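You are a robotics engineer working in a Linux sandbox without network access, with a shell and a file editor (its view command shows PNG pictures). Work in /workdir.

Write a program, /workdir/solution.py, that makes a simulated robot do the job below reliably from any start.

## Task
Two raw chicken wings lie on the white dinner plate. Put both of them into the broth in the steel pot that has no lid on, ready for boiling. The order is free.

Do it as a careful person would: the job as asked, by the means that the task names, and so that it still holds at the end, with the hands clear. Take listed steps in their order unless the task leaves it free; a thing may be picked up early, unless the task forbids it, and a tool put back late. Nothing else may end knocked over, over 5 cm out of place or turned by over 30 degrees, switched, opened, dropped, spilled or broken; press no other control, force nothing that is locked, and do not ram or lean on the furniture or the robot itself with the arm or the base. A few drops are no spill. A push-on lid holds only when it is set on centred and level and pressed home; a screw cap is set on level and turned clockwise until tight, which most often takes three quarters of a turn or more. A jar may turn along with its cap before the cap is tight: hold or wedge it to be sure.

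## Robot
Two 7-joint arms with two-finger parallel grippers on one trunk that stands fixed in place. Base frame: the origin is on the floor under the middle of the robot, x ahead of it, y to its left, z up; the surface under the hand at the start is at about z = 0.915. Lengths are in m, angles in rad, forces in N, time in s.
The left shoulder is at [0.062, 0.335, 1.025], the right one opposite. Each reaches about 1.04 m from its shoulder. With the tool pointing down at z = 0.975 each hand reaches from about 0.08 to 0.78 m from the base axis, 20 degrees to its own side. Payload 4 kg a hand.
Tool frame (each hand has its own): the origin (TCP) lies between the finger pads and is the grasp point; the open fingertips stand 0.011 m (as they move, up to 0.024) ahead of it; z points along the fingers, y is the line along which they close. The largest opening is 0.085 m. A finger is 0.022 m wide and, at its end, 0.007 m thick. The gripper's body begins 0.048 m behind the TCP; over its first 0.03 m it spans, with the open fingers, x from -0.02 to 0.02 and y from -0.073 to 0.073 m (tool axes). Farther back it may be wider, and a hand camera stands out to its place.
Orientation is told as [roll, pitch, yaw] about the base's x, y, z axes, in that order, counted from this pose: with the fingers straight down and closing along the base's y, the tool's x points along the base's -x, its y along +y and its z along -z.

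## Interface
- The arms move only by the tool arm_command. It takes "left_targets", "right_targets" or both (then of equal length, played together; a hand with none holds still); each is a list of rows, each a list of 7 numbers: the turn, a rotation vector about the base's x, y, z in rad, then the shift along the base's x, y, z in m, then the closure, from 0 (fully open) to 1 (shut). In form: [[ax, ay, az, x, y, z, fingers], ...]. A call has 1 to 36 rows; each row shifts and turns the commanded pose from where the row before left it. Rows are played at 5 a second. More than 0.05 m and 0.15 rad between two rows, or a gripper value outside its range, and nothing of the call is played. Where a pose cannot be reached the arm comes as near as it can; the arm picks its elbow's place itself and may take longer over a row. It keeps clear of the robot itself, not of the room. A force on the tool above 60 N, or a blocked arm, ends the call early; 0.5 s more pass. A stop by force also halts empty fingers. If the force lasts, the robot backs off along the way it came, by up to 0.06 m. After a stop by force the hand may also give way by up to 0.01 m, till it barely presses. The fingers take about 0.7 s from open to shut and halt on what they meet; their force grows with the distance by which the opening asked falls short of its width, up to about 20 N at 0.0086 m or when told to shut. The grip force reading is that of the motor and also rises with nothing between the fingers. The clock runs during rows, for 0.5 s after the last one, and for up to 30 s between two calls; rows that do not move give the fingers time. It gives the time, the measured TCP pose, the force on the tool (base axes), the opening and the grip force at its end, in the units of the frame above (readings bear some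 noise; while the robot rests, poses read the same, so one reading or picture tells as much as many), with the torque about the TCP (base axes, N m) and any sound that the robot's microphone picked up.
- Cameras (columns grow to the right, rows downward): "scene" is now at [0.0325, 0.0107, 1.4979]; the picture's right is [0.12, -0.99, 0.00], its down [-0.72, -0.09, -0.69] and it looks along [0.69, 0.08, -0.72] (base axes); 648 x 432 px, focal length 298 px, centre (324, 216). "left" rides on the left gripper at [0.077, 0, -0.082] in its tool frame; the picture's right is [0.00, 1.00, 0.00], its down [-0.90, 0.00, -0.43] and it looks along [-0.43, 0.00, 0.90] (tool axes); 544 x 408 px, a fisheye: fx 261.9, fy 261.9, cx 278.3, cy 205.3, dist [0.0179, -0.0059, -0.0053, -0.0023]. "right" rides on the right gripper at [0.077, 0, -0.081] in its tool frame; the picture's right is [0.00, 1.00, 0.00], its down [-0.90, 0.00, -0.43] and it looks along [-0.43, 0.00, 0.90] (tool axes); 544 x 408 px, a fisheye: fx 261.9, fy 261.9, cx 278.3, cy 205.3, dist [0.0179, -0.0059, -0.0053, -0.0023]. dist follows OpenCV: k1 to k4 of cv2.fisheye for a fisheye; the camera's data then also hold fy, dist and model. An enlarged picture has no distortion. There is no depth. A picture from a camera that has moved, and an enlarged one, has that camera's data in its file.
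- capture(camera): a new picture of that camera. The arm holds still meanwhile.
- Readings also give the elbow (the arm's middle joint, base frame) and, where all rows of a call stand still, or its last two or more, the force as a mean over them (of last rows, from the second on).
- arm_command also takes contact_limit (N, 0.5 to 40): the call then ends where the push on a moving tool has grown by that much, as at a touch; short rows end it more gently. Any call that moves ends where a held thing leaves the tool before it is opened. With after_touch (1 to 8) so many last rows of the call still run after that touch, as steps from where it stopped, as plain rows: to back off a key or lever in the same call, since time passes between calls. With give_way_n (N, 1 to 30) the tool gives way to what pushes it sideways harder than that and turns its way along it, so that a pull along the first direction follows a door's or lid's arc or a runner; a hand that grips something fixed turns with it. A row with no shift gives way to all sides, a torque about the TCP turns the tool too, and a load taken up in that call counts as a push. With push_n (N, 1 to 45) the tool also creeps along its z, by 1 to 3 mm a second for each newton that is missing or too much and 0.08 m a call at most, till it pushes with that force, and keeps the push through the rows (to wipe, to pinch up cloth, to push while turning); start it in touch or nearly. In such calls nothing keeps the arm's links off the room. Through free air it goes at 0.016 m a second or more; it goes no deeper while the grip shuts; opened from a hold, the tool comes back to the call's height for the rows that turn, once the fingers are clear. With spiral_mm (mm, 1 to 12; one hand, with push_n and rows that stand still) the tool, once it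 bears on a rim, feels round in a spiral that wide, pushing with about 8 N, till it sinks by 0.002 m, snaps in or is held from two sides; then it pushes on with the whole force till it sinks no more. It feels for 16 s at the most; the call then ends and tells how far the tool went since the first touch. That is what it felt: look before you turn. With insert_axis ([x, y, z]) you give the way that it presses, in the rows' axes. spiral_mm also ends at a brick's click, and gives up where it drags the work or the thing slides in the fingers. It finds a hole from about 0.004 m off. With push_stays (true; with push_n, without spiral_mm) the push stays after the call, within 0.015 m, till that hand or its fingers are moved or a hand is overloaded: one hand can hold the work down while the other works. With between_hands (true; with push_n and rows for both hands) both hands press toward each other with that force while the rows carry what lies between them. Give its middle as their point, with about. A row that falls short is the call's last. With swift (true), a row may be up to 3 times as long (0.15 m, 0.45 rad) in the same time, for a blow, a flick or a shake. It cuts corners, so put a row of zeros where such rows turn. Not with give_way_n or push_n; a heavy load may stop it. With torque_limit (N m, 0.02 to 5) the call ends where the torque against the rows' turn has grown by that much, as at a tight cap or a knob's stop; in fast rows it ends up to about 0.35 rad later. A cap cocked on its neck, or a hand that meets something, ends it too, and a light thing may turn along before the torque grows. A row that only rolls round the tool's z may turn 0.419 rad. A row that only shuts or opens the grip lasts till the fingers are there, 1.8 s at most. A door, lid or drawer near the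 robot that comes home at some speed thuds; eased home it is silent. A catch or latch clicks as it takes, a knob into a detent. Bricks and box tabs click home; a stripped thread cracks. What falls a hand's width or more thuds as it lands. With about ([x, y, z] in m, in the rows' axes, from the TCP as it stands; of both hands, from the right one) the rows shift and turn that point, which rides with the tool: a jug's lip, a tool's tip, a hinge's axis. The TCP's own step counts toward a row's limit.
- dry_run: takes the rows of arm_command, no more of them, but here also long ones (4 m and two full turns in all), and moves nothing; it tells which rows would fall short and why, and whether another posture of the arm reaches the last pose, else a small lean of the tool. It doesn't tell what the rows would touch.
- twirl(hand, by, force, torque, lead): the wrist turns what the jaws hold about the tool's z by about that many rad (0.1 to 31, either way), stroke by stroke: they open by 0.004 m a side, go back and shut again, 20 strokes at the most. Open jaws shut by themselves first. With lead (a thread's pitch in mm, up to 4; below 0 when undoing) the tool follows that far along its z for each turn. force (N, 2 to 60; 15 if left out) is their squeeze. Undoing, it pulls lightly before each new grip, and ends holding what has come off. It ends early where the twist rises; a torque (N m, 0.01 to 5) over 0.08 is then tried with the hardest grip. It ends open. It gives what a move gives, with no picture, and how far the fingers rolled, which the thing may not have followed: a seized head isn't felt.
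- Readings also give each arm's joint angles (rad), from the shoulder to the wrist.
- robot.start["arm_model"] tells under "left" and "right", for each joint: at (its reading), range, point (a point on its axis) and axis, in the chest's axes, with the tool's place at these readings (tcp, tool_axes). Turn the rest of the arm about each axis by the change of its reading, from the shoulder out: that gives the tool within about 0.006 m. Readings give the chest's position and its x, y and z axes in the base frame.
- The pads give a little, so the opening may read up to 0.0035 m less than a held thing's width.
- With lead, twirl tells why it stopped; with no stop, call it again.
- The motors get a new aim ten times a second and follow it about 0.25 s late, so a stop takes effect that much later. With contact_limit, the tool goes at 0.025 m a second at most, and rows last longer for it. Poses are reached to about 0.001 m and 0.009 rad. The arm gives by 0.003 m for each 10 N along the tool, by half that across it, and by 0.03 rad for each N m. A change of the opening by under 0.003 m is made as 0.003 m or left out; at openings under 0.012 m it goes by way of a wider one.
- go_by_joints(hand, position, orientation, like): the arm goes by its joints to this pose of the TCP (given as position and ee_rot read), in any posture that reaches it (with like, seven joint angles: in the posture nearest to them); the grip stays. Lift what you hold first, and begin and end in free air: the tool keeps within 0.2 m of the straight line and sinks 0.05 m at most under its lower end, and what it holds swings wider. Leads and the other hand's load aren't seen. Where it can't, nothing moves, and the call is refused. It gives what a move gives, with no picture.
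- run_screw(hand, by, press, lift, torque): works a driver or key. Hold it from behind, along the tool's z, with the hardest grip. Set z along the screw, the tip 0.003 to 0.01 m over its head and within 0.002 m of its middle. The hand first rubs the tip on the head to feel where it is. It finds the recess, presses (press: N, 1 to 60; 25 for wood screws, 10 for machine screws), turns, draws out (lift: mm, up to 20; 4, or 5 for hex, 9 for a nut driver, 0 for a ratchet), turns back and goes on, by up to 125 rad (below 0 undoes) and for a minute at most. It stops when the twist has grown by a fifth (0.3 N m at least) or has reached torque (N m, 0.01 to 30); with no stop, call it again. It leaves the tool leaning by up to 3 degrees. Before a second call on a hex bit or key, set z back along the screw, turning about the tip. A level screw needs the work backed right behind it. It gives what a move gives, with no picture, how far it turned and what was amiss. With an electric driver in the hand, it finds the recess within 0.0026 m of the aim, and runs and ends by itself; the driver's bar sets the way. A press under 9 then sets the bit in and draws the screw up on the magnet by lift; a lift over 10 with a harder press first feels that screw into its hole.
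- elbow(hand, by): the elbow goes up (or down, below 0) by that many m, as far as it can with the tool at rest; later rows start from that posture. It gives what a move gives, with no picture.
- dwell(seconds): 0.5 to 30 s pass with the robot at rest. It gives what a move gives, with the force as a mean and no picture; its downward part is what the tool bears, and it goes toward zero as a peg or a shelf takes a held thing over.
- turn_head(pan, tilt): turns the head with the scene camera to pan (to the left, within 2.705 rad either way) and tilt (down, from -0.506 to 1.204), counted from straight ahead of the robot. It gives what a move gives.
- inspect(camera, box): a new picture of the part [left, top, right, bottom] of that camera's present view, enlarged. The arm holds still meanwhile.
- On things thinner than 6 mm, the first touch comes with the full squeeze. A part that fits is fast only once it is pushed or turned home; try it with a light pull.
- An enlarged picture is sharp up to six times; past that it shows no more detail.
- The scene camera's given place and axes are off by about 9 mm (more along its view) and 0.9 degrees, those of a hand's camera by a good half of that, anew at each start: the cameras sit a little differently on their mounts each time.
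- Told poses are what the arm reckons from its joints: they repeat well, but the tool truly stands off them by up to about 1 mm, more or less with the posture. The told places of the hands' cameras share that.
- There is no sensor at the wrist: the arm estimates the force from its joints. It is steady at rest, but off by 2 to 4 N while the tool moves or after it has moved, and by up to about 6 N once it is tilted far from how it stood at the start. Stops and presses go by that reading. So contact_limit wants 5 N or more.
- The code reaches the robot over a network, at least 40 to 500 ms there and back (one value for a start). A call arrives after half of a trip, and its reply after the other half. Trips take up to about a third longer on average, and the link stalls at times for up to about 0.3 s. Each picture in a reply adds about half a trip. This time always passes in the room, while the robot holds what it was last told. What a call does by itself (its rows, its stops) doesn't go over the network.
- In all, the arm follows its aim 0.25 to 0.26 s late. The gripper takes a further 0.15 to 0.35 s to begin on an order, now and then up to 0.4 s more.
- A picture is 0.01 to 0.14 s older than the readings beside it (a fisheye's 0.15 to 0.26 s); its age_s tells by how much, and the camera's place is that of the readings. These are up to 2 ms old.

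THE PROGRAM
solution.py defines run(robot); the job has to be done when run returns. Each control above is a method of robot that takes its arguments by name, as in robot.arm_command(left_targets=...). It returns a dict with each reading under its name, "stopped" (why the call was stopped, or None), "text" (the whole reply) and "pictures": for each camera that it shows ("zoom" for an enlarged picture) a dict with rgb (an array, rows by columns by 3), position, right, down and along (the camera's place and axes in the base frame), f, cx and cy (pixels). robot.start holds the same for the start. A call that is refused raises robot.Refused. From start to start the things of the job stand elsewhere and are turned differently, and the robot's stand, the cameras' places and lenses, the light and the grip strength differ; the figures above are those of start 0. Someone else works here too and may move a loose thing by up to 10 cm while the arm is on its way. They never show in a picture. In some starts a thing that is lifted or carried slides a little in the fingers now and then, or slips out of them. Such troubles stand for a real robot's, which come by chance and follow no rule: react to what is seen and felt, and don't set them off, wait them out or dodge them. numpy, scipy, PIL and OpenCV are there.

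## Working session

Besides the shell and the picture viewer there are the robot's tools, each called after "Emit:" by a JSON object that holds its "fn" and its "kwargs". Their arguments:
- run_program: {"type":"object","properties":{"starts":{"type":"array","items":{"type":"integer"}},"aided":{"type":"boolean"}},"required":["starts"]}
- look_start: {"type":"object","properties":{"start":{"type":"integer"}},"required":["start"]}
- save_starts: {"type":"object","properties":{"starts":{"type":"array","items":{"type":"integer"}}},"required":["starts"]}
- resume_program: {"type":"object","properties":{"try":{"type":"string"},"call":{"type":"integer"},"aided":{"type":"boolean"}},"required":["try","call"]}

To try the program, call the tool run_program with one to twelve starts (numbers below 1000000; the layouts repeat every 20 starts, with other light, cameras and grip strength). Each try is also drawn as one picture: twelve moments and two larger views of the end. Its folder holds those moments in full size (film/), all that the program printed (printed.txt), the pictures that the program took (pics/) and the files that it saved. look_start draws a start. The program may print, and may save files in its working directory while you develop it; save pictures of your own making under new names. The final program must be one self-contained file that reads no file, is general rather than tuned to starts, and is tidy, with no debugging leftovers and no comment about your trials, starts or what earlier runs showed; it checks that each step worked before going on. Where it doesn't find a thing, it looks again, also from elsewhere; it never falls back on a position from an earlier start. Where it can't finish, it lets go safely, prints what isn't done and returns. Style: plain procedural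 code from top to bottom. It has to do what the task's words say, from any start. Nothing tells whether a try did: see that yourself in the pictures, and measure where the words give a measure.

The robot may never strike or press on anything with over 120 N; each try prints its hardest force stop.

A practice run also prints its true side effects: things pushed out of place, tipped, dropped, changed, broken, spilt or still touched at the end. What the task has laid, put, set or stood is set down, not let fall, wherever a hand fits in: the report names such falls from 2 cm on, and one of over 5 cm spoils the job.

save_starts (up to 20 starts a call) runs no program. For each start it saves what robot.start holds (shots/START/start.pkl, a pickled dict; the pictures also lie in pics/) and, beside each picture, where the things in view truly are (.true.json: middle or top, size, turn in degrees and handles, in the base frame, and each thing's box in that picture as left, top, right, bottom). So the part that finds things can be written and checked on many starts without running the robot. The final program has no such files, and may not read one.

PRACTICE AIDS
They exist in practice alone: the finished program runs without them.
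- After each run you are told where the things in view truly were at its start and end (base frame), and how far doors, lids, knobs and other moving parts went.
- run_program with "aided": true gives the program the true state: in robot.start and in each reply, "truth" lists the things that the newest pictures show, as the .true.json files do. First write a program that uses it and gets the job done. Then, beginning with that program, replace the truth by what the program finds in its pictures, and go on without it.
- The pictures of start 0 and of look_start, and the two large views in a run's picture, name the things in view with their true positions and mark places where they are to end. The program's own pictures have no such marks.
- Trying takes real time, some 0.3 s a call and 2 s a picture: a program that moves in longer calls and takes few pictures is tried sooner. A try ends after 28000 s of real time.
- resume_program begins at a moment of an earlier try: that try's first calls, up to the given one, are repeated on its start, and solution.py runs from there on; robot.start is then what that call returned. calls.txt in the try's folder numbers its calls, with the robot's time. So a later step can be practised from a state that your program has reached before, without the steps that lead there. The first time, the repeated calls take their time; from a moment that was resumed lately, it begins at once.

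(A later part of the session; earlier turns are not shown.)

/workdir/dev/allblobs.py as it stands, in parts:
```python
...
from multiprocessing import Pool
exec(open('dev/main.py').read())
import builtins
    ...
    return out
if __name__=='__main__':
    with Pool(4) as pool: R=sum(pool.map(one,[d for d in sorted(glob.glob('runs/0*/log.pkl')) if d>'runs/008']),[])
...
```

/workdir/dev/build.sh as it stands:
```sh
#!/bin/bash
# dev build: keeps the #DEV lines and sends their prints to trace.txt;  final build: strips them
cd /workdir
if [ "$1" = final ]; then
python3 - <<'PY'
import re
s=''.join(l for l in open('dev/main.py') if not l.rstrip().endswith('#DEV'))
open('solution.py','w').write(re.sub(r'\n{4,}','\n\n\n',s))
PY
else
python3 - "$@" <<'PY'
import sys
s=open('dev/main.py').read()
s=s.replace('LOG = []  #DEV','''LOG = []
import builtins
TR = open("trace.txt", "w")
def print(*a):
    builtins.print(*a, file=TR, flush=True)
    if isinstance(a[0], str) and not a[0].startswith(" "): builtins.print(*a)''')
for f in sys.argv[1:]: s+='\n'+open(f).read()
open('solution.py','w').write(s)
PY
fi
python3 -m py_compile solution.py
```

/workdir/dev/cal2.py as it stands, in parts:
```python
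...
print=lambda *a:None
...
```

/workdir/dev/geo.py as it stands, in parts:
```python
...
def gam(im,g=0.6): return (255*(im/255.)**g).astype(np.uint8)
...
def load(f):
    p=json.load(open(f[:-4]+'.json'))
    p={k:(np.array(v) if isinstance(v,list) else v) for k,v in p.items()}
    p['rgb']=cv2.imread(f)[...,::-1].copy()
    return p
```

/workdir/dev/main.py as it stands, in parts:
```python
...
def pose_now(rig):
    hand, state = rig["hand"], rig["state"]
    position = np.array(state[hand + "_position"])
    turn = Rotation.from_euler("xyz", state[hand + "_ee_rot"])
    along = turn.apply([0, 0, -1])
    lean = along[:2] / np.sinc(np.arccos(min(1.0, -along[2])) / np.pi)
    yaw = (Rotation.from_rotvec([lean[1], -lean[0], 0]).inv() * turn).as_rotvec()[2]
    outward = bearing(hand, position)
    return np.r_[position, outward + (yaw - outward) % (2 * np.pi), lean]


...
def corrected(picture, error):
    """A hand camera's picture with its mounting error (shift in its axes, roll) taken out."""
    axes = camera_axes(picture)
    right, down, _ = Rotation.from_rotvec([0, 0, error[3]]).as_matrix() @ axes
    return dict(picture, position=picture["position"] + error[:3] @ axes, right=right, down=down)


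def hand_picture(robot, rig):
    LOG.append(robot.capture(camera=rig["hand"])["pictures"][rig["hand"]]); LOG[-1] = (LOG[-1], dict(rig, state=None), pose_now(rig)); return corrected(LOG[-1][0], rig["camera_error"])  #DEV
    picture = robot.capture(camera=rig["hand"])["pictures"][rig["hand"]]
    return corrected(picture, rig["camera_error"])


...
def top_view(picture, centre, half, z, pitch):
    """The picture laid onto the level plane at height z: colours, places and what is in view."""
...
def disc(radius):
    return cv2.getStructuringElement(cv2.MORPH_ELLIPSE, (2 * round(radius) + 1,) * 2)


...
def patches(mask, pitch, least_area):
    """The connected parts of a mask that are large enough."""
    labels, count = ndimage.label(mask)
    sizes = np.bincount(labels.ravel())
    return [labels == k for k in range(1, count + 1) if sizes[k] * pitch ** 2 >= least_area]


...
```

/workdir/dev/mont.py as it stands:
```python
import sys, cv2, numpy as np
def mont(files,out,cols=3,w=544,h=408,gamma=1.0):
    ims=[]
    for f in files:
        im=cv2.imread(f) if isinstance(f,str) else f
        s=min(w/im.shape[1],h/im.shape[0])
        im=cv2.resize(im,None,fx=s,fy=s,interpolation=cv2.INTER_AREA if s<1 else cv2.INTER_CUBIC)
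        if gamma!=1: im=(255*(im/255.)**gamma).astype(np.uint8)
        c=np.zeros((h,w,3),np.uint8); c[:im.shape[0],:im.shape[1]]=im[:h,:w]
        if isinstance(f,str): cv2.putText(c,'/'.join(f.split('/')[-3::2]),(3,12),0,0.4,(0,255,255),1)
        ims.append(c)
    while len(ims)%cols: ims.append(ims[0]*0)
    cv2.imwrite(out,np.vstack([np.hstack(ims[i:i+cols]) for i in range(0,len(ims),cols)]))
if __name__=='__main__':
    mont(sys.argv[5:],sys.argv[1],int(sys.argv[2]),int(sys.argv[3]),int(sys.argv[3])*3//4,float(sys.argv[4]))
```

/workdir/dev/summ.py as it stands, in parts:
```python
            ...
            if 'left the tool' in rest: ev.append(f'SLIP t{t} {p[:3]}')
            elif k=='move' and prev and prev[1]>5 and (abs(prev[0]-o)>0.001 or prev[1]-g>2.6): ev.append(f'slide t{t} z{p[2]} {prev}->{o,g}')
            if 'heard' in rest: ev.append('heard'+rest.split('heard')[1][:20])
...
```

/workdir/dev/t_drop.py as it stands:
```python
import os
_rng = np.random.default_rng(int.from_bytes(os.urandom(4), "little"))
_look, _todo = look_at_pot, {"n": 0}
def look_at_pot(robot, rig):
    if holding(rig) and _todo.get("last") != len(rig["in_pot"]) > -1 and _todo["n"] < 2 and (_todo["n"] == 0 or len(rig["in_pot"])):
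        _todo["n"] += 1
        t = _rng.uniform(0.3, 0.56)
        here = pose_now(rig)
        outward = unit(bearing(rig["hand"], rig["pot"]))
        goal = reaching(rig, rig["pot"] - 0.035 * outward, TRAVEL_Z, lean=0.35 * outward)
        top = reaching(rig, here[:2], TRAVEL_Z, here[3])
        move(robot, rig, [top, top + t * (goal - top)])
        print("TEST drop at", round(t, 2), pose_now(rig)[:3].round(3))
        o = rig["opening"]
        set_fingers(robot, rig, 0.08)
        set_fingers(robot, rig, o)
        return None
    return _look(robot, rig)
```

```bash
cd /workdir && sed -i 's/uniform(0.3, 0.56)/uniform(0.2, 0.58)/' dev/t_drop.py && dev/build.sh dev/t_drop.py; sed -i "s/elif k=='move' and prev and prev\[1\]>5 and/elif k=='move' and prev and prev[0]>0.005 and prev[1]>5 and/" dev/summ.py
```

```text
(no output)
```

Emit:
{"fn": "run_program", "kwargs": {"starts": [101,102,103,104,105,106,107,108]}}

```text
start 101: the program ran to its end; ended at 347 s after 209 calls; force stops 0; side effects: none; picture: runs/020_start101/film.png
truly, at the start (base frame, m): chicken wing middle [0.414, -0.12, 0.938]; stock pot middle [0.68, 0.033, 1.003], turned -90.0 degrees; chicken wing middle [0.317, -0.122, 0.936]; dinner plate middle [0.36, -0.12, 0.927], turned -90.0 degrees; salt canister lid middle [0.789, 0.327, 1.06], turned -28.0 degrees; trivet middle [0.62, 0.64, 0.924], turned -90.0 degrees; red salt canister middle [0.789, 0.327, 0.989], turned -28.0 degrees
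truly, at the end (base frame, m): stock pot middle [0.68, 0.033, 1.003], turned -90.0 degrees; chicken wing middle [0.483, 0.087, 0.93]; dinner plate middle [0.36, -0.12, 0.927], turned -90.0 degrees; foam meat tray middle [0.623, -0.281, 0.938], turned -97.0 degrees; soaked meat pad middle [0.622, -0.283, 0.922], its own corners [[0.566, -0.141, 0.921], [0.529, -0.397, 0.921], [0.669, -0.42, 0.928], [0.708, -0.168, 0.925]], 100% lying open; salt canister lid middle [0.789, 0.327, 1.06], turned -28.0 degrees
truly, parts that move: top pantry drawers pan drawer slides from 0 (shut) to 475 (open) mm: 0 at the start, 0 to 0 on the way, 0 at the end; left rear knob turns from 180 (shut) to 0 (open) degrees: 180 at the start, 180 to 180 on the way, 180 at the end; left front knob turns from 180 (shut) to 0 (open) degrees: 180 at the start, 180 to 180 on the way, 180 at the end; middle pantry drawers pan drawer slides from 0 (shut) to 475 (open) mm: 0 at the start, 0 to 0 on the way, 0 at the end; timer start button slides from 0 (shut) to 4 (open) mm: -0 at the start, -0 to -0 on the way, -0 at the end; hob timer dial turns from 0 (shut) to 300 (open) degrees: 0 at the start, 0 to 0 on the way, 0 at the end; right rear knob turns from 180 (shut) to 0 (open) degrees: 180 at the start, 180 to 180 on the way, 180 at the end; right front knob turns from 180 (shut) to 0 (open) degrees: 180 at the start, 180 to 180 on the way, 180 at the end
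TEST drop at 0.24 [ 0.403 -0.065  1.199]
Not done: only 1 of the two wings could be seen in the broth.

start 102: the program ran to its end; ended at 180 s after 127 calls; force stops 0; side effects: none; picture: runs/020_start102/film.png
truly, at the start (base frame, m): chicken wing middle [0.414, -0.07, 0.938]; stock pot middle [0.68, 0.083, 1.003], turned -90.0 degrees; chicken wing middle [0.317, -0.072, 0.936]; dinner plate middle [0.36, -0.07, 0.927], turned -90.0 degrees; salt canister lid middle [0.789, 0.377, 1.06], turned -28.0 degrees; red salt canister middle [0.789, 0.377, 0.989], turned -28.0 degrees
truly, at the end (base frame, m): stock pot middle [0.68, 0.083, 1.003], turned -90.0 degrees; chicken wing middle [0.459, 0.088, 0.929]; salt canister lid middle [0.789, 0.377, 1.06], turned -28.0 degrees; foam meat tray middle [0.623, -0.231, 0.938], turned -97.0 degrees; soaked meat pad middle [0.622, -0.233, 0.922], its own corners [[0.566, -0.091, 0.921], [0.529, -0.347, 0.921], [0.669, -0.37, 0.928], [0.708, -0.118, 0.925]], 100% lying open; dinner plate middle [0.36, -0.07, 0.927], turned -90.0 degrees
truly, parts that move: top pantry drawers pan drawer slides from 0 (shut) to 475 (open) mm: 0 at the start, 0 to 0 on the way, 0 at the end; left rear knob turns from 180 (shut) to 0 (open) degrees: 180 at the start, 180 to 180 on the way, 180 at the end; left front knob turns from 180 (shut) to 0 (open) degrees: 180 at the start, 180 to 180 on the way, 180 at the end; middle pantry drawers pan drawer slides from 0 (shut) to 475 (open) mm: 0 at the start, 0 to 0 on the way, 0 at the end; timer start button slides from 0 (shut) to 4 (open) mm: -0 at the start, -0 to -0 on the way, -0 at the end
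TEST drop at 0.43 [0.464 0.013 1.2  ]
Not done: only 1 of the two wings could be seen in the broth.

start 103: the program ran to its end; ended at 203 s after 102 calls; force stops 0; side effects: none; picture: runs/020_start103/film.png
truly, at the start (base frame, m): chicken wing middle [0.414, -0.02, 0.938]; stock pot middle [0.68, 0.133, 1.003], turned -90.0 degrees; chicken wing middle [0.317, -0.022, 0.936]; foam meat tray middle [0.623, -0.181, 0.938], turned -97.0 degrees; soaked meat pad middle [0.622, -0.183, 0.922], its own corners [[0.566, -0.041, 0.921], [0.529, -0.297, 0.921], [0.669, -0.32, 0.928], [0.708, -0.068, 0.925]], 100% lying open; dinner plate middle [0.36, -0.02, 0.927], turned -90.0 degrees; tongs middle [0.656, -0.545, 0.93], turned 0.0 degrees; salt canister lid middle [0.789, 0.427, 1.06], turned -28.0 degrees; top pantry drawers pan drawer middle [0.447, -0.08, 0.782], slid to 0.0 (shut 0.0, open 0.475)
truly, at the end (base frame, m): stock pot middle [0.68, 0.133, 1.003], turned -90.0 degrees; salt canister lid middle [0.789, 0.427, 1.06], turned -28.0 degrees; dinner plate middle [0.36, -0.02, 0.927], turned -90.0 degrees; tongs middle [0.656, -0.545, 0.93], turned 0.0 degrees
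truly, parts that move: top pantry drawers pan drawer slides from 0 (shut) to 475 (open) mm: 0 at the start, 0 to 0 on the way, 0 at the end; left rear knob turns from 180 (shut) to 0 (open) degrees: 180 at the start, 180 to 180 on the way, 180 at the end; left front knob turns from 180 (shut) to 0 (open) degrees: 180 at the start, 180 to 180 on the way, 180 at the end; middle pantry drawers pan drawer slides from 0 (shut) to 475 (open) mm: 0 at the start, 0 to 0 on the way, 0 at the end; timer start button slides from 0 (shut) to 4 (open) mm: -0 at the start, -0 to -0 on the way, -0 at the end
TEST drop at 0.33 [0.429 0.046 1.2  ]
TEST drop at 0.36 [0.438 0.049 1.2  ]
Both wings lie in the broth.

start 104: the program ran to its end; ended at 286 s after 146 calls; force stops 0; side effects: serving plate was pushed out of place; picture: runs/020_start104/film.png
truly, at the start (base frame, m): chicken wing middle [0.414, -0.12, 0.938]; stock pot middle [0.68, 0.033, 1.003], turned -90.0 degrees; chicken wing middle [0.317, -0.122, 0.936]; dinner plate middle [0.36, -0.12, 0.927], turned -90.0 degrees; salt canister lid middle [0.789, 0.327, 1.06], turned -28.0 degrees; trivet middle [0.62, 0.64, 0.924], turned -90.0 degrees; red salt canister middle [0.789, 0.327, 0.989], turned -28.0 degrees
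truly, at the end (base frame, m): chicken wing middle [0.708, 0.059, 0.938]; stock pot middle [0.68, 0.033, 1.003], turned -90.0 degrees; dinner plate middle [0.443, 0.108, 0.927], turned -108.0 degrees; foam meat tray middle [0.623, -0.281, 0.938], turned -97.0 degrees; soaked meat pad middle [0.622, -0.283, 0.922], its own corners [[0.566, -0.141, 0.921], [0.529, -0.397, 0.921], [0.669, -0.42, 0.928], [0.708, -0.168, 0.925]], 100% lying open; salt canister lid middle [0.789, 0.327, 1.06], turned -28.0 degrees
truly, parts that move: top pantry drawers pan drawer slides from 0 (shut) to 475 (open) mm: 0 at the start, 0 to 0 on the way, 0 at the end; left rear knob turns from 180 (shut) to 0 (open) degrees: 180 at the start, 180 to 180 on the way, 180 at the end; left front knob turns from 180 (shut) to 0 (open) degrees: 180 at the start, 180 to 180 on the way, 180 at the end; timer start button slides from 0 (shut) to 4 (open) mm: -0 at the start, -0 to -0 on the way, -0 at the end; middle pantry drawers pan drawer slides from 0 (shut) to 475 (open) mm: 0 at the start, 0 to 0 on the way, 0 at the end
TEST drop at 0.37 [ 0.445 -0.05   1.199]
TEST drop at 0.47 [0.555 0.094 1.199]
Both wings lie in the broth.

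start 105: the program ran to its end; ended at 280 s after 152 calls; force stops 0; side effects: none; picture: runs/020_start105/film.png
truly, at the start (base frame, m): chicken wing middle [0.414, -0.07, 0.938]; stock pot middle [0.68, 0.083, 1.003], turned -90.0 degrees; chicken wing middle [0.317, -0.072, 0.936]; dinner plate middle [0.36, -0.07, 0.927], turned -90.0 degrees; foam meat tray middle [0.623, -0.231, 0.938], turned -97.0 degrees; soaked meat pad middle [0.622, -0.233, 0.922], its own corners [[0.566, -0.091, 0.921], [0.529, -0.347, 0.921], [0.669, -0.37, 0.928], [0.708, -0.118, 0.925]], 100% lying open; top pantry drawers pan drawer middle [0.447, -0.13, 0.782], slid to 0.0 (shut 0.0, open 0.475); tongs middle [0.656, -0.595, 0.93], turned 0.0 degrees
truly, at the end (base frame, m): stock pot middle [0.68, 0.083, 1.003], turned -90.0 degrees; chicken wing middle [0.523, 0.077, 0.93]; salt canister lid middle [0.789, 0.377, 1.06], turned -28.0 degrees; foam meat tray middle [0.623, -0.231, 0.938], turned -97.0 degrees; soaked meat pad middle [0.622, -0.233, 0.922], its own corners [[0.566, -0.091, 0.921], [0.529, -0.347, 0.921], [0.669, -0.37, 0.928], [0.708, -0.118, 0.925]], 100% lying open; dinner plate middle [0.36, -0.07, 0.927], turned -90.0 degrees
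truly, parts that move: top pantry drawers pan drawer slides from 0 (shut) to 475 (open) mm: 0 at the start, 0 to 0 on the way, 0 at the end; left rear knob turns from 180 (shut) to 0 (open) degrees: 180 at the start, 180 to 180 on the way, 180 at the end; left front knob turns from 180 (shut) to 0 (open) degrees: 180 at the start, 180 to 180 on the way, 180 at the end; middle pantry drawers pan drawer slides from 0 (shut) to 475 (open) mm: 0 at the start, 0 to 0 on the way, 0 at the end; timer start button slides from 0 (shut) to 4 (open) mm: -0 at the start, -0 to -0 on the way, -0 at the end
TEST drop at 0.25 [ 0.407 -0.016  1.2  ]
Not done: only 1 of the two wings could be seen in the broth.

start 106: the program ran to its end; ended at 241 s after 138 calls; force stops 0; side effects: none; picture: runs/020_start106/film.png
truly, at the start (base frame, m): chicken wing middle [0.414, -0.02, 0.938]; stock pot middle [0.68, 0.133, 1.003], turned -90.0 degrees; chicken wing middle [0.317, -0.022, 0.936]; foam meat tray middle [0.623, -0.181, 0.938], turned -97.0 degrees; soaked meat pad middle [0.622, -0.183, 0.922], its own corners [[0.566, -0.041, 0.921], [0.529, -0.297, 0.921], [0.669, -0.32, 0.928], [0.708, -0.068, 0.925]], 100% lying open; dinner plate middle [0.36, -0.02, 0.927], turned -90.0 degrees; tongs middle [0.656, -0.545, 0.93], turned 0.0 degrees; salt canister lid middle [0.789, 0.427, 1.06], turned -28.0 degrees; top pantry drawers pan drawer middle [0.447, -0.08, 0.782], slid to 0.0 (shut 0.0, open 0.475)
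truly, at the end (base frame, m): stock pot middle [0.68, 0.133, 1.003], turned -90.0 degrees; dinner plate middle [0.366, -0.002, 0.927], turned -85.0 degrees; salt canister lid middle [0.789, 0.427, 1.06], turned -28.0 degrees; tongs middle [0.656, -0.545, 0.93], turned 0.0 degrees
truly, parts that move: top pantry drawers pan drawer slides from 0 (shut) to 475 (open) mm: 0 at the start, 0 to 0 on the way, 0 at the end; left rear knob turns from 180 (shut) to 0 (open) degrees: 180 at the start, 180 to 180 on the way, 180 at the end; left front knob turns from 180 (shut) to 0 (open) degrees: 180 at the start, 180 to 180 on the way, 180 at the end; middle pantry drawers pan drawer slides from 0 (shut) to 475 (open) mm: 0 at the start, 0 to 0 on the way, 0 at the end; timer start button slides from 0 (shut) to 4 (open) mm: -0 at the start, -0 to -0 on the way, -0 at the end
TEST drop at 0.45 [0.473 0.063 1.199]
TEST drop at 0.27 [0.505 0.111 1.199]
Both wings lie in the broth.

start 107: the program ran to its end; ended at 235 s after 127 calls; force stops 0; side effects: serving plate was pushed out of place; picture: runs/020_start107/film.png
truly, at the start (base frame, m): chicken wing middle [0.414, -0.12, 0.938]; stock pot middle [0.68, 0.033, 1.003], turned -90.0 degrees; chicken wing middle [0.317, -0.122, 0.936]; salt canister lid middle [0.789, 0.327, 1.06], turned -28.0 degrees; red salt canister middle [0.789, 0.327, 0.989], turned -28.0 degrees; dinner plate middle [0.36, -0.12, 0.927], turned -90.0 degrees; trivet middle [0.62, 0.64, 0.924], turned -90.0 degrees; blue ceramic salt pig middle [0.895, 0.341, 0.996], turned -90.0 degrees
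truly, at the end (base frame, m): stock pot middle [0.68, 0.033, 1.003], turned -90.0 degrees; dinner plate middle [0.368, -0.112, 0.927], turned -58.0 degrees; foam meat tray middle [0.623, -0.281, 0.938], turned -97.0 degrees; soaked meat pad middle [0.622, -0.283, 0.922], its own corners [[0.566, -0.141, 0.921], [0.529, -0.397, 0.921], [0.669, -0.42, 0.928], [0.708, -0.168, 0.925]], 100% lying open; salt canister lid middle [0.789, 0.327, 1.06], turned -28.0 degrees
truly, parts that move: top pantry drawers pan drawer slides from 0 (shut) to 475 (open) mm: 0 at the start, 0 to 0 on the way, 0 at the end; left rear knob turns from 180 (shut) to 0 (open) degrees: 180 at the start, 180 to 180 on the way, 180 at the end; left front knob turns from 180 (shut) to 0 (open) degrees: 180 at the start, 180 to 180 on the way, 180 at the end; middle pantry drawers pan drawer slides from 0 (shut) to 475 (open) mm: 0 at the start, 0 to 0 on the way, 0 at the end; timer start button slides from 0 (shut) to 4 (open) mm: -0 at the start, -0 to -0 on the way, -0 at the end
TEST drop at 0.28 [ 0.416 -0.06   1.2  ]
TEST drop at 0.25 [ 0.461 -0.068  1.2  ]
Both wings lie in the broth.

start 108: the program ran to its end; ended at 287 s after 142 calls; force stops 0; side effects: none; picture: runs/020_start108/film.png
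truly, at the start (base frame, m): chicken wing middle [0.414, -0.07, 0.938]; stock pot middle [0.68, 0.083, 1.003], turned -90.0 degrees; chicken wing middle [0.317, -0.072, 0.936]; dinner plate middle [0.36, -0.07, 0.927], turned -90.0 degrees; foam meat tray middle [0.623, -0.231, 0.938], turned -97.0 degrees; soaked meat pad middle [0.622, -0.233, 0.922], its own corners [[0.566, -0.091, 0.921], [0.529, -0.347, 0.921], [0.669, -0.37, 0.928], [0.708, -0.118, 0.925]], 100% lying open; top pantry drawers pan drawer middle [0.447, -0.13, 0.782], slid to 0.0 (shut 0.0, open 0.475); salt canister lid middle [0.789, 0.377, 1.06], turned -28.0 degrees; tongs middle [0.656, -0.595, 0.93], turned 0.0 degrees; red salt canister middle [0.789, 0.377, 0.989], turned -28.0 degrees
truly, at the end (base frame, m): stock pot middle [0.68, 0.083, 1.003], turned -90.0 degrees; salt canister lid middle [0.789, 0.377, 1.06], turned -28.0 degrees; foam meat tray middle [0.624, -0.233, 0.938], turned -98.0 degrees; soaked meat pad middle [0.623, -0.234, 0.923], its own corners [[0.569, -0.091, 0.921], [0.528, -0.347, 0.921], [0.668, -0.372, 0.928], [0.71, -0.12, 0.925]], 100% lying open; dinner plate middle [0.36, -0.07, 0.927], turned -90.0 degrees
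truly, parts that move: top pantry drawers pan drawer slides from 0 (shut) to 475 (open) mm: 0 at the start, 0 to 0 on the way, 0 at the end; left rear knob turns from 180 (shut) to 0 (open) degrees: 180 at the start, 180 to 180 on the way, 180 at the end; left front knob turns from 180 (shut) to 0 (open) degrees: 180 at the start, 180 to 180 on the way, 180 at the end; middle pantry drawers pan drawer slides from 0 (shut) to 475 (open) mm: 0 at the start, 0 to 0 on the way, 0 at the end; timer start button slides from 0 (shut) to 4 (open) mm: -0 at the start, -0 to -0 on the way, -0 at the end
TEST drop at 0.33 [ 0.432 -0.005  1.2  ]
TEST drop at 0.55 [0.525 0.002 1.2  ]
Both wings lie in the broth.
```

```bash
cd /workdir && python3 dev/summ.py 020
```

```text
020_start101 347.1 pot[] g(0.327,-0.102)>(0.325,-0.099) TEST drop at 0.24 [ 0.403 -0.065 1.199] heard', 'thud')] pot[] g(0.414,-0.111)>(0.414,-0.11) touch0.95 pot[40] g(0.815,-0.354)>(0.785,-0.321)>(0.817,-0.358)>(0.786,-0.322)>(0.817,-0.359)>(0.787,-0.321)>(0.816,-0.357)>(0.785,-0.321)>(0.816,-0.359)>(0.788,-0.324)>(0.817,-0.361)>(0.785,-0.321)>(0.817,-0.36)>(0.785,-0.321)>(0.817,-0.37)>(0.786,-0.321)>(0.817,-0.356)>(0.784,-0.322)>(0.817,-0.357)>(0.785,-0.322)>(0.817,-0.362)>(0.788,-0.321)>(0.818,-0.371)>(0.786,-0.32)>(0.816,-0.36)>(0.787,-0.321)>(0.816,-0.361)>(0.788,-0.32) Not done
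020_start102 179.8 pot[] g(0.326,-0.051)>(0.323,-0.049) TEST drop at 0.43 [0.464 0.013 1.2 ] heard', 'thud')] pot[] g(0.412,-0.068)>(0.411,-0.068) touch0.948 pot[40]  slide [0.498 0.016] [-0.04 0.069] touch0.954 Not done
020_start103 202.6 pot[] g(0.326,-0.002)>(0.324,0.) TEST drop at 0.33 [0.429 0.046 1.2 ] heard', 'thud')] pot[] g(0.399,-0.006)>(0.401,-0.008) touch0.95 pot[46] g(0.296,0.002)>(0.303,0.001) TEST drop at 0.36 [0.438 0.049 1.2 ] heard', 'thud')] pot[41] g(0.356,0.014)>(0.356,0.015) touch0.95 pot[41, 47] Both win
020_start104 285.8 pot[] g(0.328,-0.101)>(0.327,-0.108) TEST drop at 0.37 [ 0.445 -0.05 1.199] heard', 'thud')] pot[] g(0.41,-0.113)>(0.41,-0.113) touch0.95 pot[42] g(0.433,-0.038)  slide [ 0.416 -0.055] [0.04 0.069] touch0.968  slide [ 0.446 -0.004] [0.021 0.077] touch0.966  slide [0.453 0.064] [0.021 0.077] touch0.967  slide [0.477 0.117] [0.04 0.069] touch0.966  slide [0.511 0.166] [-0.045 -0.023] g(0.476,0.145) TEST drop at 0.47 [0.555 0.094 1.199] heard', 'thud')] pot[42] g(0.43,0.101)>(0.43,0.093) touch0.949 pot[40, 33] Both win
020_start105 279.7 pot[] g(0.326,-0.047)>(0.326,-0.053) TEST drop at 0.25 [ 0.407 -0.016 1.2 ] pot[] g(0.412,-0.07)>(0.413,-0.07) touch0.949 pot[41]  slide [0.523 0.115] [-0.077 0.021] touch0.96  slide [0.524 0.098] [-0.069 0.04 ] touch0.964  slide [0.52 0.099] [-0.069 0.04 ] touch0.96 g(0.488,0.071)>(0.487,0.072) Not done
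020_start106 241.4 pot[] g(0.328,-0.005)>(0.327,-0.004) TEST drop at 0.45 [0.473 0.063 1.199] heard', 'thud')] pot[] g(0.414,-0.018)>(0.414,-0.019) touch0.95 pot[40]  slide [0.528 0.068] [-0.057 0.057] touch0.955 g(0.48,0.124) TEST drop at 0.27 [0.505 0.111 1.199] heard', 'thud')] pot[39]  slide [0.433 0.122] [0. 0.08] touch0.974  slide [0.423 0.128] [0. 0.08] touch0.975  slide [0.415 0.17 ] [0. 0.08] g(0.417,0.268)>(0.416,0.271) touch0.948 pot[44, 37] Both win
020_start107 235.2 pot[] g(0.328,-0.098)>(0.326,-0.101) TEST drop at 0.28 [ 0.416 -0.06 1.2 ] heard', 'thud')] pot[] g(0.373,-0.122)>(0.374,-0.122) slide t70.6 z0.971 (0.0348, 16.1)->(0.04, 6.6) touch0.95 pot[41] g(0.427,-0.096)>(0.429,-0.099) TEST drop at 0.25 [ 0.461 -0.068 1.2 ] heard', 'thud')] pot[41]  slide [ 0.482 -0.065] [0. 0.08] touch0.99  slide [ 0.461 -0.011] [-0.021 0.077] touch0.986 g(0.408,0.058)  slide [0.409 0.06 ] [0. 0.08] touch0.966 g(0.414,0.138)>(0.43,0.125) touch0.947 pot[87] Both win
020_start108 287.1 pot[] g(0.326,-0.054)>(0.324,-0.053) TEST drop at 0.33 [ 0.432 -0.005 1.2 ] heard', 'thud')] pot[] g(0.404,-0.026)>(0.403,-0.031)>(0.397,0.024)>(0.396,0.02) touch0.951 pot[42] g(0.383,-0.119)>(0.381,-0.118) slide t178.2 z1.045 (0.0381, 13.2)->(0.0371, 13.4) TEST drop at 0.55 [0.525 0.002 1.2 ] pot[42]  slide [ 0.512 -0.017] [-0.04 0.069] touch0.986  slide [0.495 0.029] [-0.04 0.069] touch0.957 g(0.45,0.104) touch0.954 pot[32, 44] Both win
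```

```bash
cd /workdir && for s in 101 102 105; do echo == $s; grep -E "blob|slide|TEST|grasp" runs/020_start$s/trace.txt | awk '/TEST/{f=1} f' | sed -n '1,34p' | cut -c1-90 | paste - - | column -t -s$'\t'; done; python3 - <<'PY'
import pickle
for s in (101,102,105):
    L=pickle.load(open(f'runs/020_start{s}/log.pkl','rb')); print(s,len(L),[(i,L[i][2][:3].round(2).tolist()) for i in range(12,22)], L[5][1]['white'])
PY
```

```text
== 101
== 102
== 105
101 83 [(12, [0.65, 0.05, 1.2]), (13, [0.34, -0.09, 1.15]), (14, [0.49, -0.02, 1.2]), (15, [0.42, 0.11, 1.2]), (16, [0.56, -0.15, 1.2]), (17, [0.74, -0.28, 1.09]), (18, [0.34, -0.09, 1.15]), (19, [0.49, -0.02, 1.2]), (20, [0.42, 0.11, 1.2]), (21, [0.56, -0.15, 1.2])] [217.41016 176.      129.83398]
102 46 [(12, [0.7, 0.11, 1.14]), (13, [0.65, 0.1, 1.2]), (14, [0.33, -0.04, 1.15]), (15, [0.39, -0.02, 1.1]), (16, [0.34, -0.04, 1.15]), (17, [0.49, 0.03, 1.2]), (18, [0.35, 0.08, 1.1]), (19, [0.34, -0.04, 1.15]), (20, [0.49, 0.03, 1.2]), (21, [0.35, 0.08, 1.1])] [216.44873 177.21875 134.90869]
105 52 [(12, [0.65, 0.1, 1.2]), (13, [0.34, -0.04, 1.15]), (14, [0.41, 0.12, 1.1]), (15, [0.34, -0.04, 1.15]), (16, [0.41, 0.12, 1.1]), (17, [0.34, -0.04, 1.15]), (18, [0.41, 0.1, 1.1]), (19, [0.33, -0.04, 1.15]), (20, [0.49, 0.03, 1.2]), (21, [0.57, -0.26, 1.1])] [150.26025  118.05127   89.518555]bash: column: command not found
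bash: column: command not found
bash: column: command not found
```

```bash
cd /workdir && for s in 101 102 105; do echo == $s; grep -E "blob|slide|TEST|grasp" runs/020_start$s/trace.txt | awk '/TEST/{f=1} f' | sed -n '8,36p' | cut -c1-75 | tr -s ' ' | paste - - ; done; python3 - <<'PY'
import pickle,sys,numpy as np,cv2
sys.path.insert(0,'dev')
from mont import mont
from geo import gam
ims=[]
for s,idx in ((101,(14,15,17)),(102,(17,18,19)),(105,(14,20,21))):
    L=pickle.load(open(f'runs/020_start{s}/log.pkl','rb'))
    for i in idx:
        im=gam(L[i][0]['rgb'][...,::-1].copy(),0.7); cv2.putText(im,f'{s} {i} {L[i][2].round(2)}',(3,14),0,0.5,(0,255,255),1); ims.append(im)
mont(ims,'dev/o.png',3,544,408)
PY
```

```text
== 101
 blob [0.479 0.092] 39 0.084 [-0.63, 0.33, 0.35]	 blob [ 0.607 -0.217] 72 0.139 [0.12, 0.27, 0.07]
 blob [0.589 0.155] 21 0.124 [-0.63, 0.29, 0.42]	 blob [0.478 0.095] 46 0.089 [-0.25, 0.32, 0.34]
 blob [ 0.623 -0.295] 221 0.245 [0.07, 0.24, 0.06]	 blob [ 0.803 -0.341] 87 0.159 [-0.26, 0.17, 0.09]
 grasp 6.38 [ 0.815 -0.354 0.943 2.269 0.41 -0.298] 0.075 0.084	 blob [ 0.653 -0.268] 72 0.123 [-0.02, 0.29, 0.09]
 blob [ 0.797 -0.335] 48 0.115 [-0.17, 0.19, 0.09]	 blob [ 0.836 -0.442] 57 0.194 [-0.85, 0.22, 0.26]
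 blob [ 0.941 -0.265] 47 0.212 [-0.79, 0.24, 0.28]	 grasp 8.65 [ 0.785 -0.321 0.944 2.269 0.413 -0.295] 0.049 0.065
 blob [0.48 0.092] 34 0.081 [-0.78, 0.34, 0.36]	 blob [ 0.606 -0.215] 71 0.141 [-0.03, 0.27, 0.07]
 blob [0.587 0.151] 18 0.124 [-0.77, 0.29, 0.43]	 blob [0.478 0.094] 42 0.087 [-0.49, 0.33, 0.36]
 blob [ 0.624 -0.297] 226 0.248 [-0.0, 0.24, 0.06]	 blob [ 0.803 -0.343] 83 0.154 [-0.32, 0.17, 0.09]
 grasp 6.81 [ 0.817 -0.358 0.943 2.269 0.409 -0.299] 0.072 0.084	 blob [ 0.669 -0.274] 101 0.146 [-0.19, 0.3, 0.11]
 blob [ 0.795 -0.338] 48 0.115 [-0.36, 0.19, 0.1]	 grasp 8.65 [ 0.786 -0.322 0.944 2.269 0.412 -0.295] 0.051 0.067
 blob [0.29 0.11] 18 0.079 [-0.51, 0.13, 0.11]	 blob [0.481 0.092] 36 0.09 [-0.76, 0.33, 0.35]
 blob [ 0.606 -0.216] 70 0.14 [0.05, 0.27, 0.07]	 blob [0.589 0.153] 20 0.128 [-0.69, 0.29, 0.42]
 blob [0.478 0.093] 43 0.087 [-0.45, 0.33, 0.35]	 blob [ 0.622 -0.292] 219 0.232 [-0.03, 0.24, 0.06]
 blob [ 0.803 -0.343] 84 0.155 [-0.36, 0.18, 0.09]	
== 102
 blob [ 0.411 -0.066] 44 0.113 [-0.26, 0.2, 0.17]	 blob [0.496 0.015] 36 0.079 [-0.34, 0.24, 0.2]
 blob [0.498 0.016] 36 0.08 [-0.34, 0.24, 0.19]	 slide [0.498 0.016] [-0.04 0.069]
 blob [0.46 0.082] 42 0.084 [-0.62, 0.28, 0.27]	 blob [0.577 0.193] 24 0.144 [-0.73, 0.28, 0.41]
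 blob [ 0.601 -0.166] 66 0.143 [0.02, 0.27, 0.08]	 blob [0.455 0.08 ] 35 0.077 [-0.7, 0.28, 0.26]
 blob [0.46 0.082] 42 0.085 [-0.59, 0.27, 0.26]	 blob [0.576 0.193] 25 0.145 [-0.71, 0.28, 0.39]
 blob [ 0.602 -0.167] 67 0.143 [0.04, 0.27, 0.08]	 blob [0.449 0.097] 20 0.083 [-0.81, 0.28, 0.24]
 blob [0.461 0.082] 42 0.086 [-0.55, 0.27, 0.27]	 blob [0.577 0.194] 25 0.147 [-0.69, 0.28, 0.4]
 blob [ 0.602 -0.166] 67 0.143 [0.07, 0.27, 0.08]	 blob [0.454 0.083] 35 0.081 [-0.79, 0.28, 0.25]
 blob [0.456 0.081] 35 0.078 [-0.69, 0.28, 0.27]	 blob [0.455 0.08 ] 35 0.078 [-0.7, 0.28, 0.27]
 blob [0.46 0.082] 42 0.085 [-0.59, 0.28, 0.27]	 blob [0.577 0.192] 24 0.146 [-0.75, 0.28, 0.41]
 blob [ 0.603 -0.167] 71 0.143 [0.0, 0.28, 0.08]	 blob [0.45 0.097] 22 0.084 [-0.76, 0.28, 0.26]
 blob [0.456 0.081] 36 0.078 [-0.69, 0.29, 0.28]	 blob [0.45 0.098] 20 0.083 [-0.79, 0.28, 0.26]
 blob [0.455 0.079] 35 0.078 [-0.66, 0.29, 0.27]	 blob [0.447 0.096] 19 0.081 [-0.74, 0.29, 0.24]
 blob [0.455 0.08 ] 37 0.077 [-0.67, 0.28, 0.26]	 blob [0.456 0.079] 37 0.079 [-0.65, 0.29, 0.28]
 blob [0.448 0.097] 21 0.082 [-0.74, 0.28, 0.24]	
== 105
 blob [0.52 0.104] 31 0.072 [-0.69, 0.27, 0.19]	 blob [0.521 0.104] 31 0.072 [-0.68, 0.26, 0.18]
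 blob [0.523 0.115] 30 0.081 [-0.69, 0.29, 0.2]	 slide [0.523 0.115] [-0.077 0.021]
 blob [0.52 0.091] 32 0.079 [-0.65, 0.26, 0.18]	 blob [0.524 0.098] 39 0.083 [-0.46, 0.31, 0.26]
 slide [0.524 0.098] [-0.069 0.04 ]	 blob [0.518 0.092] 31 0.071 [-0.7, 0.27, 0.19]
 blob [0.521 0.093] 30 0.073 [-0.64, 0.29, 0.25]	 blob [ 0.604 -0.158] 98 0.199 [-0.04, 0.31, 0.09]
 blob [ 0.607 -0.248] 164 0.226 [-0.05, 0.3, 0.06]	 blob [ 0.785 -0.263] 29 0.087 [-0.45, 0.19, 0.07]
 blob [0.517 0.092] 31 0.072 [-0.7, 0.27, 0.19]	 blob [0.522 0.093] 33 0.075 [-0.59, 0.28, 0.24]
 blob [ 0.599 -0.158] 84 0.164 [0.05, 0.31, 0.08]	 blob [ 0.599 -0.266] 127 0.243 [-0.04, 0.3, 0.07]
 blob [ 0.652 -0.162] 18 0.071 [-0.21, 0.35, 0.06]	 blob [ 0.779 -0.264] 25 0.079 [-0.47, 0.19, 0.07]
 blob [0.519 0.092] 33 0.073 [-0.71, 0.27, 0.18]	 blob [0.521 0.093] 36 0.075 [-0.59, 0.28, 0.25]
 blob [ 0.6 -0.158] 88 0.17 [0.05, 0.31, 0.08]	 blob [ 0.6 -0.265] 119 0.191 [-0.01, 0.3, 0.06]
 blob [ 0.78 -0.266] 29 0.082 [-0.44, 0.18, 0.07]	 blob [0.519 0.092] 32 0.074 [-0.71, 0.28, 0.19]
 blob [0.522 0.094] 34 0.076 [-0.59, 0.28, 0.25]	 blob [ 0.6 -0.158] 84 0.17 [0.04, 0.31, 0.08]
 blob [ 0.596 -0.278] 93 0.167 [0.11, 0.3, 0.06]	 blob [ 0.779 -0.258] 23 0.072 [-0.34, 0.18, 0.07]
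 blob [0.518 0.092] 31 0.071 [-0.72, 0.26, 0.18]	
```

View /workdir/dev/o.png

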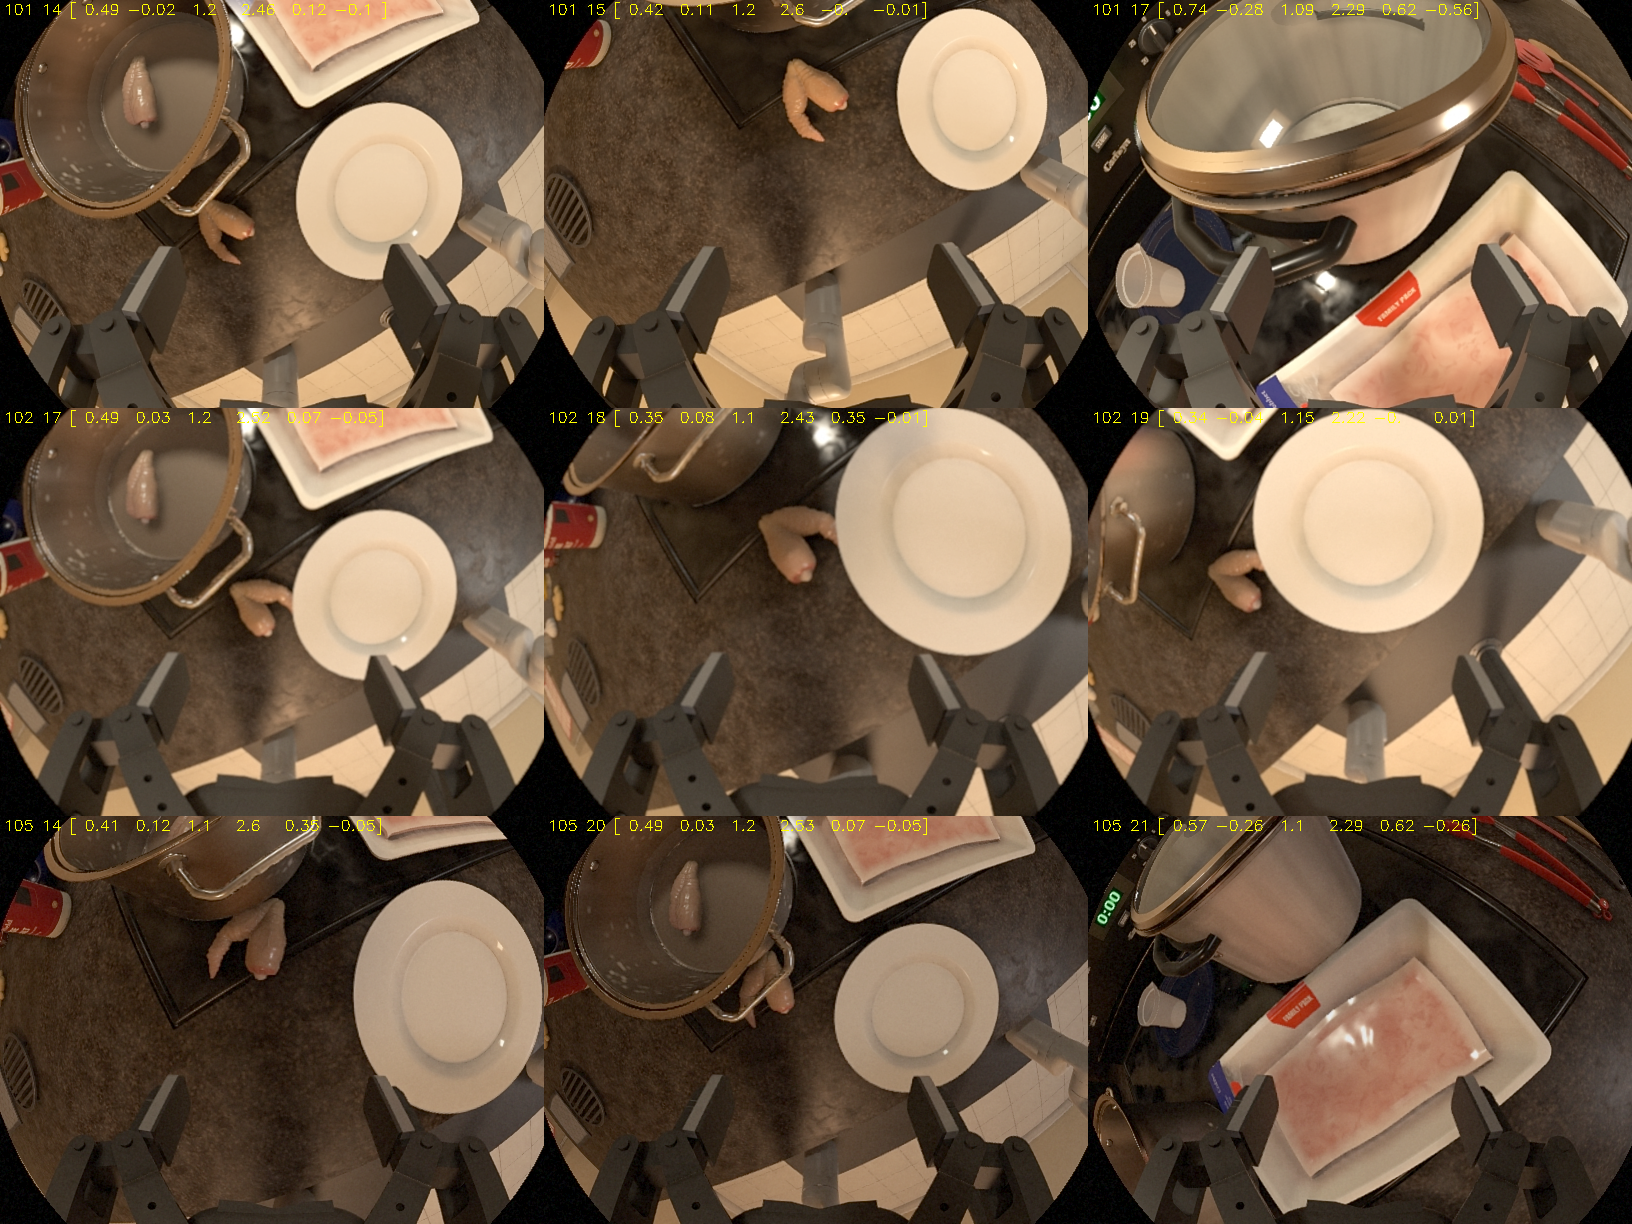

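```bash
cd /workdir && cat > dev/blobs2.py <<'EOF'
import pickle,sys,numpy as np,cv2,glob
from scipy import ndimage
from multiprocessing import Pool
sys.path.insert(0,'dev')
import importlib.util
spec=importlib.util.spec_from_file_location('m','dev/main.py'); m=importlib.util.module_from_spec(spec); spec.loader.exec_module(m)
m.print=lambda *a:None
from geo import gam
norm=m.norm
def blobs(picture,rig,centre,half):
    pitch=0.001
    rgb, xy, seen = m.top_view(picture, centre, half, m.WING_Z, pitch)
    red, green, blue = np.moveaxis(np.log((cv2.GaussianBlur(rgb, (0, 0), 1.2) + 3) / (rig["white"] + 3)), -1, 0)
    redness, yellowness = red - green, cv2.GaussianBlur(green - blue, (0, 0), 3)
    for z in np.linspace(m.WING_Z, m.POT_RIM_Z, 8):
        share = (z - m.WING_Z) / (picture["position"][2] - m.WING_Z)
        seen &= norm(xy + share * (picture["position"][:2] - xy) - rig["pot"]) > m.POT_OUTER_R
    skin = seen & (red > -1.2) & (redness > np.interp(red,[-0.9,-0.6],[0.21,0.11])) & (redness < 0.6)
    skin &= (yellowness > 0.05) | (norm(xy - rig["plate"]) < m.PLATE_R)
    skin = cv2.morphologyEx(skin.astype(np.uint8), cv2.MORPH_CLOSE, m.disc(2))
    skin = cv2.morphologyEx(ndimage.binary_fill_holes(skin).astype(np.uint8), cv2.MORPH_OPEN, m.disc(4))
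    out=[]
    for patch in m.patches(skin, pitch, 0.45 * m.WING_AREA):
        length = max(cv2.minAreaRect(xy[patch].astype(np.float32))[1])
        d=ndimage.distance_transform_edt(~patch); ring=(d>4)&(d<9)
        onp=norm(xy - rig["plate"]) < m.PLATE_R+0.003
        apart=np.mean(onp[ring]|(red[ring]<np.median(red[patch])-0.3))
        c=xy[patch].mean(0); i,j=np.argwhere(patch).mean(0).astype(int)
        im=gam(np.clip(rgb,0,255).astype(np.uint8)[...,::-1].copy(),0.7)
        im[patch&~ndimage.binary_erosion(patch)]=(0,255,0)
        im=cv2.copyMakeBorder(im,70,70,70,70,0)[i:i+140,j:j+140][::-1,::-1]
        out.append(dict(c=c,rp=norm(c-rig['plate']),area=patch.sum()/100,length=length,red=np.median(red[patch]),redness=np.median(redness[patch]),r85=np.percentile(redness[patch],85),yel=np.median(yellowness[patch]),apart=apart,thick=ndimage.distance_transform_edt(patch).max(),im=im))
    return out
def one(f):
    L=pickle.load(open(f,'rb')); out=[]; last=[]
    for i,(p,rig,pose) in enumerate(L):
        if rig.get('white') is None or pose[2]<1.06 or norm(pose[:2]-rig['pot'])<0.1 or rig['opening']<0.08: continue
        if any(norm(pose-q)<0.02 for q in last[-4:]) and i>24: continue
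        last.append(pose)
        for b in blobs(m.corrected(p,rig['camera_error']),rig,(rig['plate']+rig['pot'])/2-[0.05,0],0.32):
            b['src']=f'{f[5:8]}_{f.split("start")[1].split("/")[0]} {i}'; out.append(b)
    return out
if __name__=='__main__':
    fs=[f for r in ('009','010','011','013','020') for f in sorted(glob.glob(f'runs/{r}_*/log.pkl'))]
    B=sum(Pool(4).map(one,fs),[]); pickle.dump(B,open('dev/blobs.pkl','wb')); print(len(B))
EOF
nproc; time python3 dev/blobs2.py; python3 - <<'PY'
import pickle,numpy as np,cv2
B=pickle.load(open('/workdir/dev/blobs.pkl','rb'))
on=[b for b in B if b['rp']<0.134]; off=[b for b in B if b['rp']>=0.134 and b['area']<110 and b['length']<0.24]
for k in ('area','length','red','redness','r85','yel','apart','thick'): print(k,np.percentile([b[k] for b in on],[0,1,5,50,95,99,100]).round(3))
print(len(on),len(off))
off.sort(key=lambda b:-b['apart'])
off=off[::max(1,len(off)//130)][:132]
ims=[]
for b in off:
    im=b['im'].copy(); cv2.putText(im,f"{b['apart']:.2f} y{b['yel']:.2f} r{b['redness']:.2f}",(1,10),0,0.38,(0,255,255),1); cv2.putText(im,f"{b['red']:.1f} a{b['area']:.0f} t{b['thick']:.0f} l{b['length']*100:.0f}",(1,135),0,0.38,(0,255,255),1); ims.append(im)
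while len(ims)%12: ims.append(ims[0]*0)
cv2.imwrite('/workdir/dev/o.png',np.vstack([np.hstack(ims[k:k+12]) for k in range(0,len(ims),12)]))
PY
```

```text
2
828
area [ 18.05   34.768  41.595  44.9    92.332  97.968 101.16 ]
length [0.061 0.08  0.084 0.107 0.161 0.191 0.193]
red [-0.539 -0.336 -0.265 -0.143 -0.023  0.042  0.057]
redness [0.125 0.179 0.186 0.216 0.253 0.29  0.303]
r85 [0.133 0.246 0.251 0.275 0.302 0.33  0.354]
yel [0.091 0.093 0.11  0.154 0.192 0.243 0.286]
apart [0.566 0.99  1.    1.    1.    1.    1.   ]
thick [18.    21.954 22.539 25.981 29.    32.222 41.195]
316 481
real	1m37.370s
user	2m41.581s
sys	0m15.772s
```

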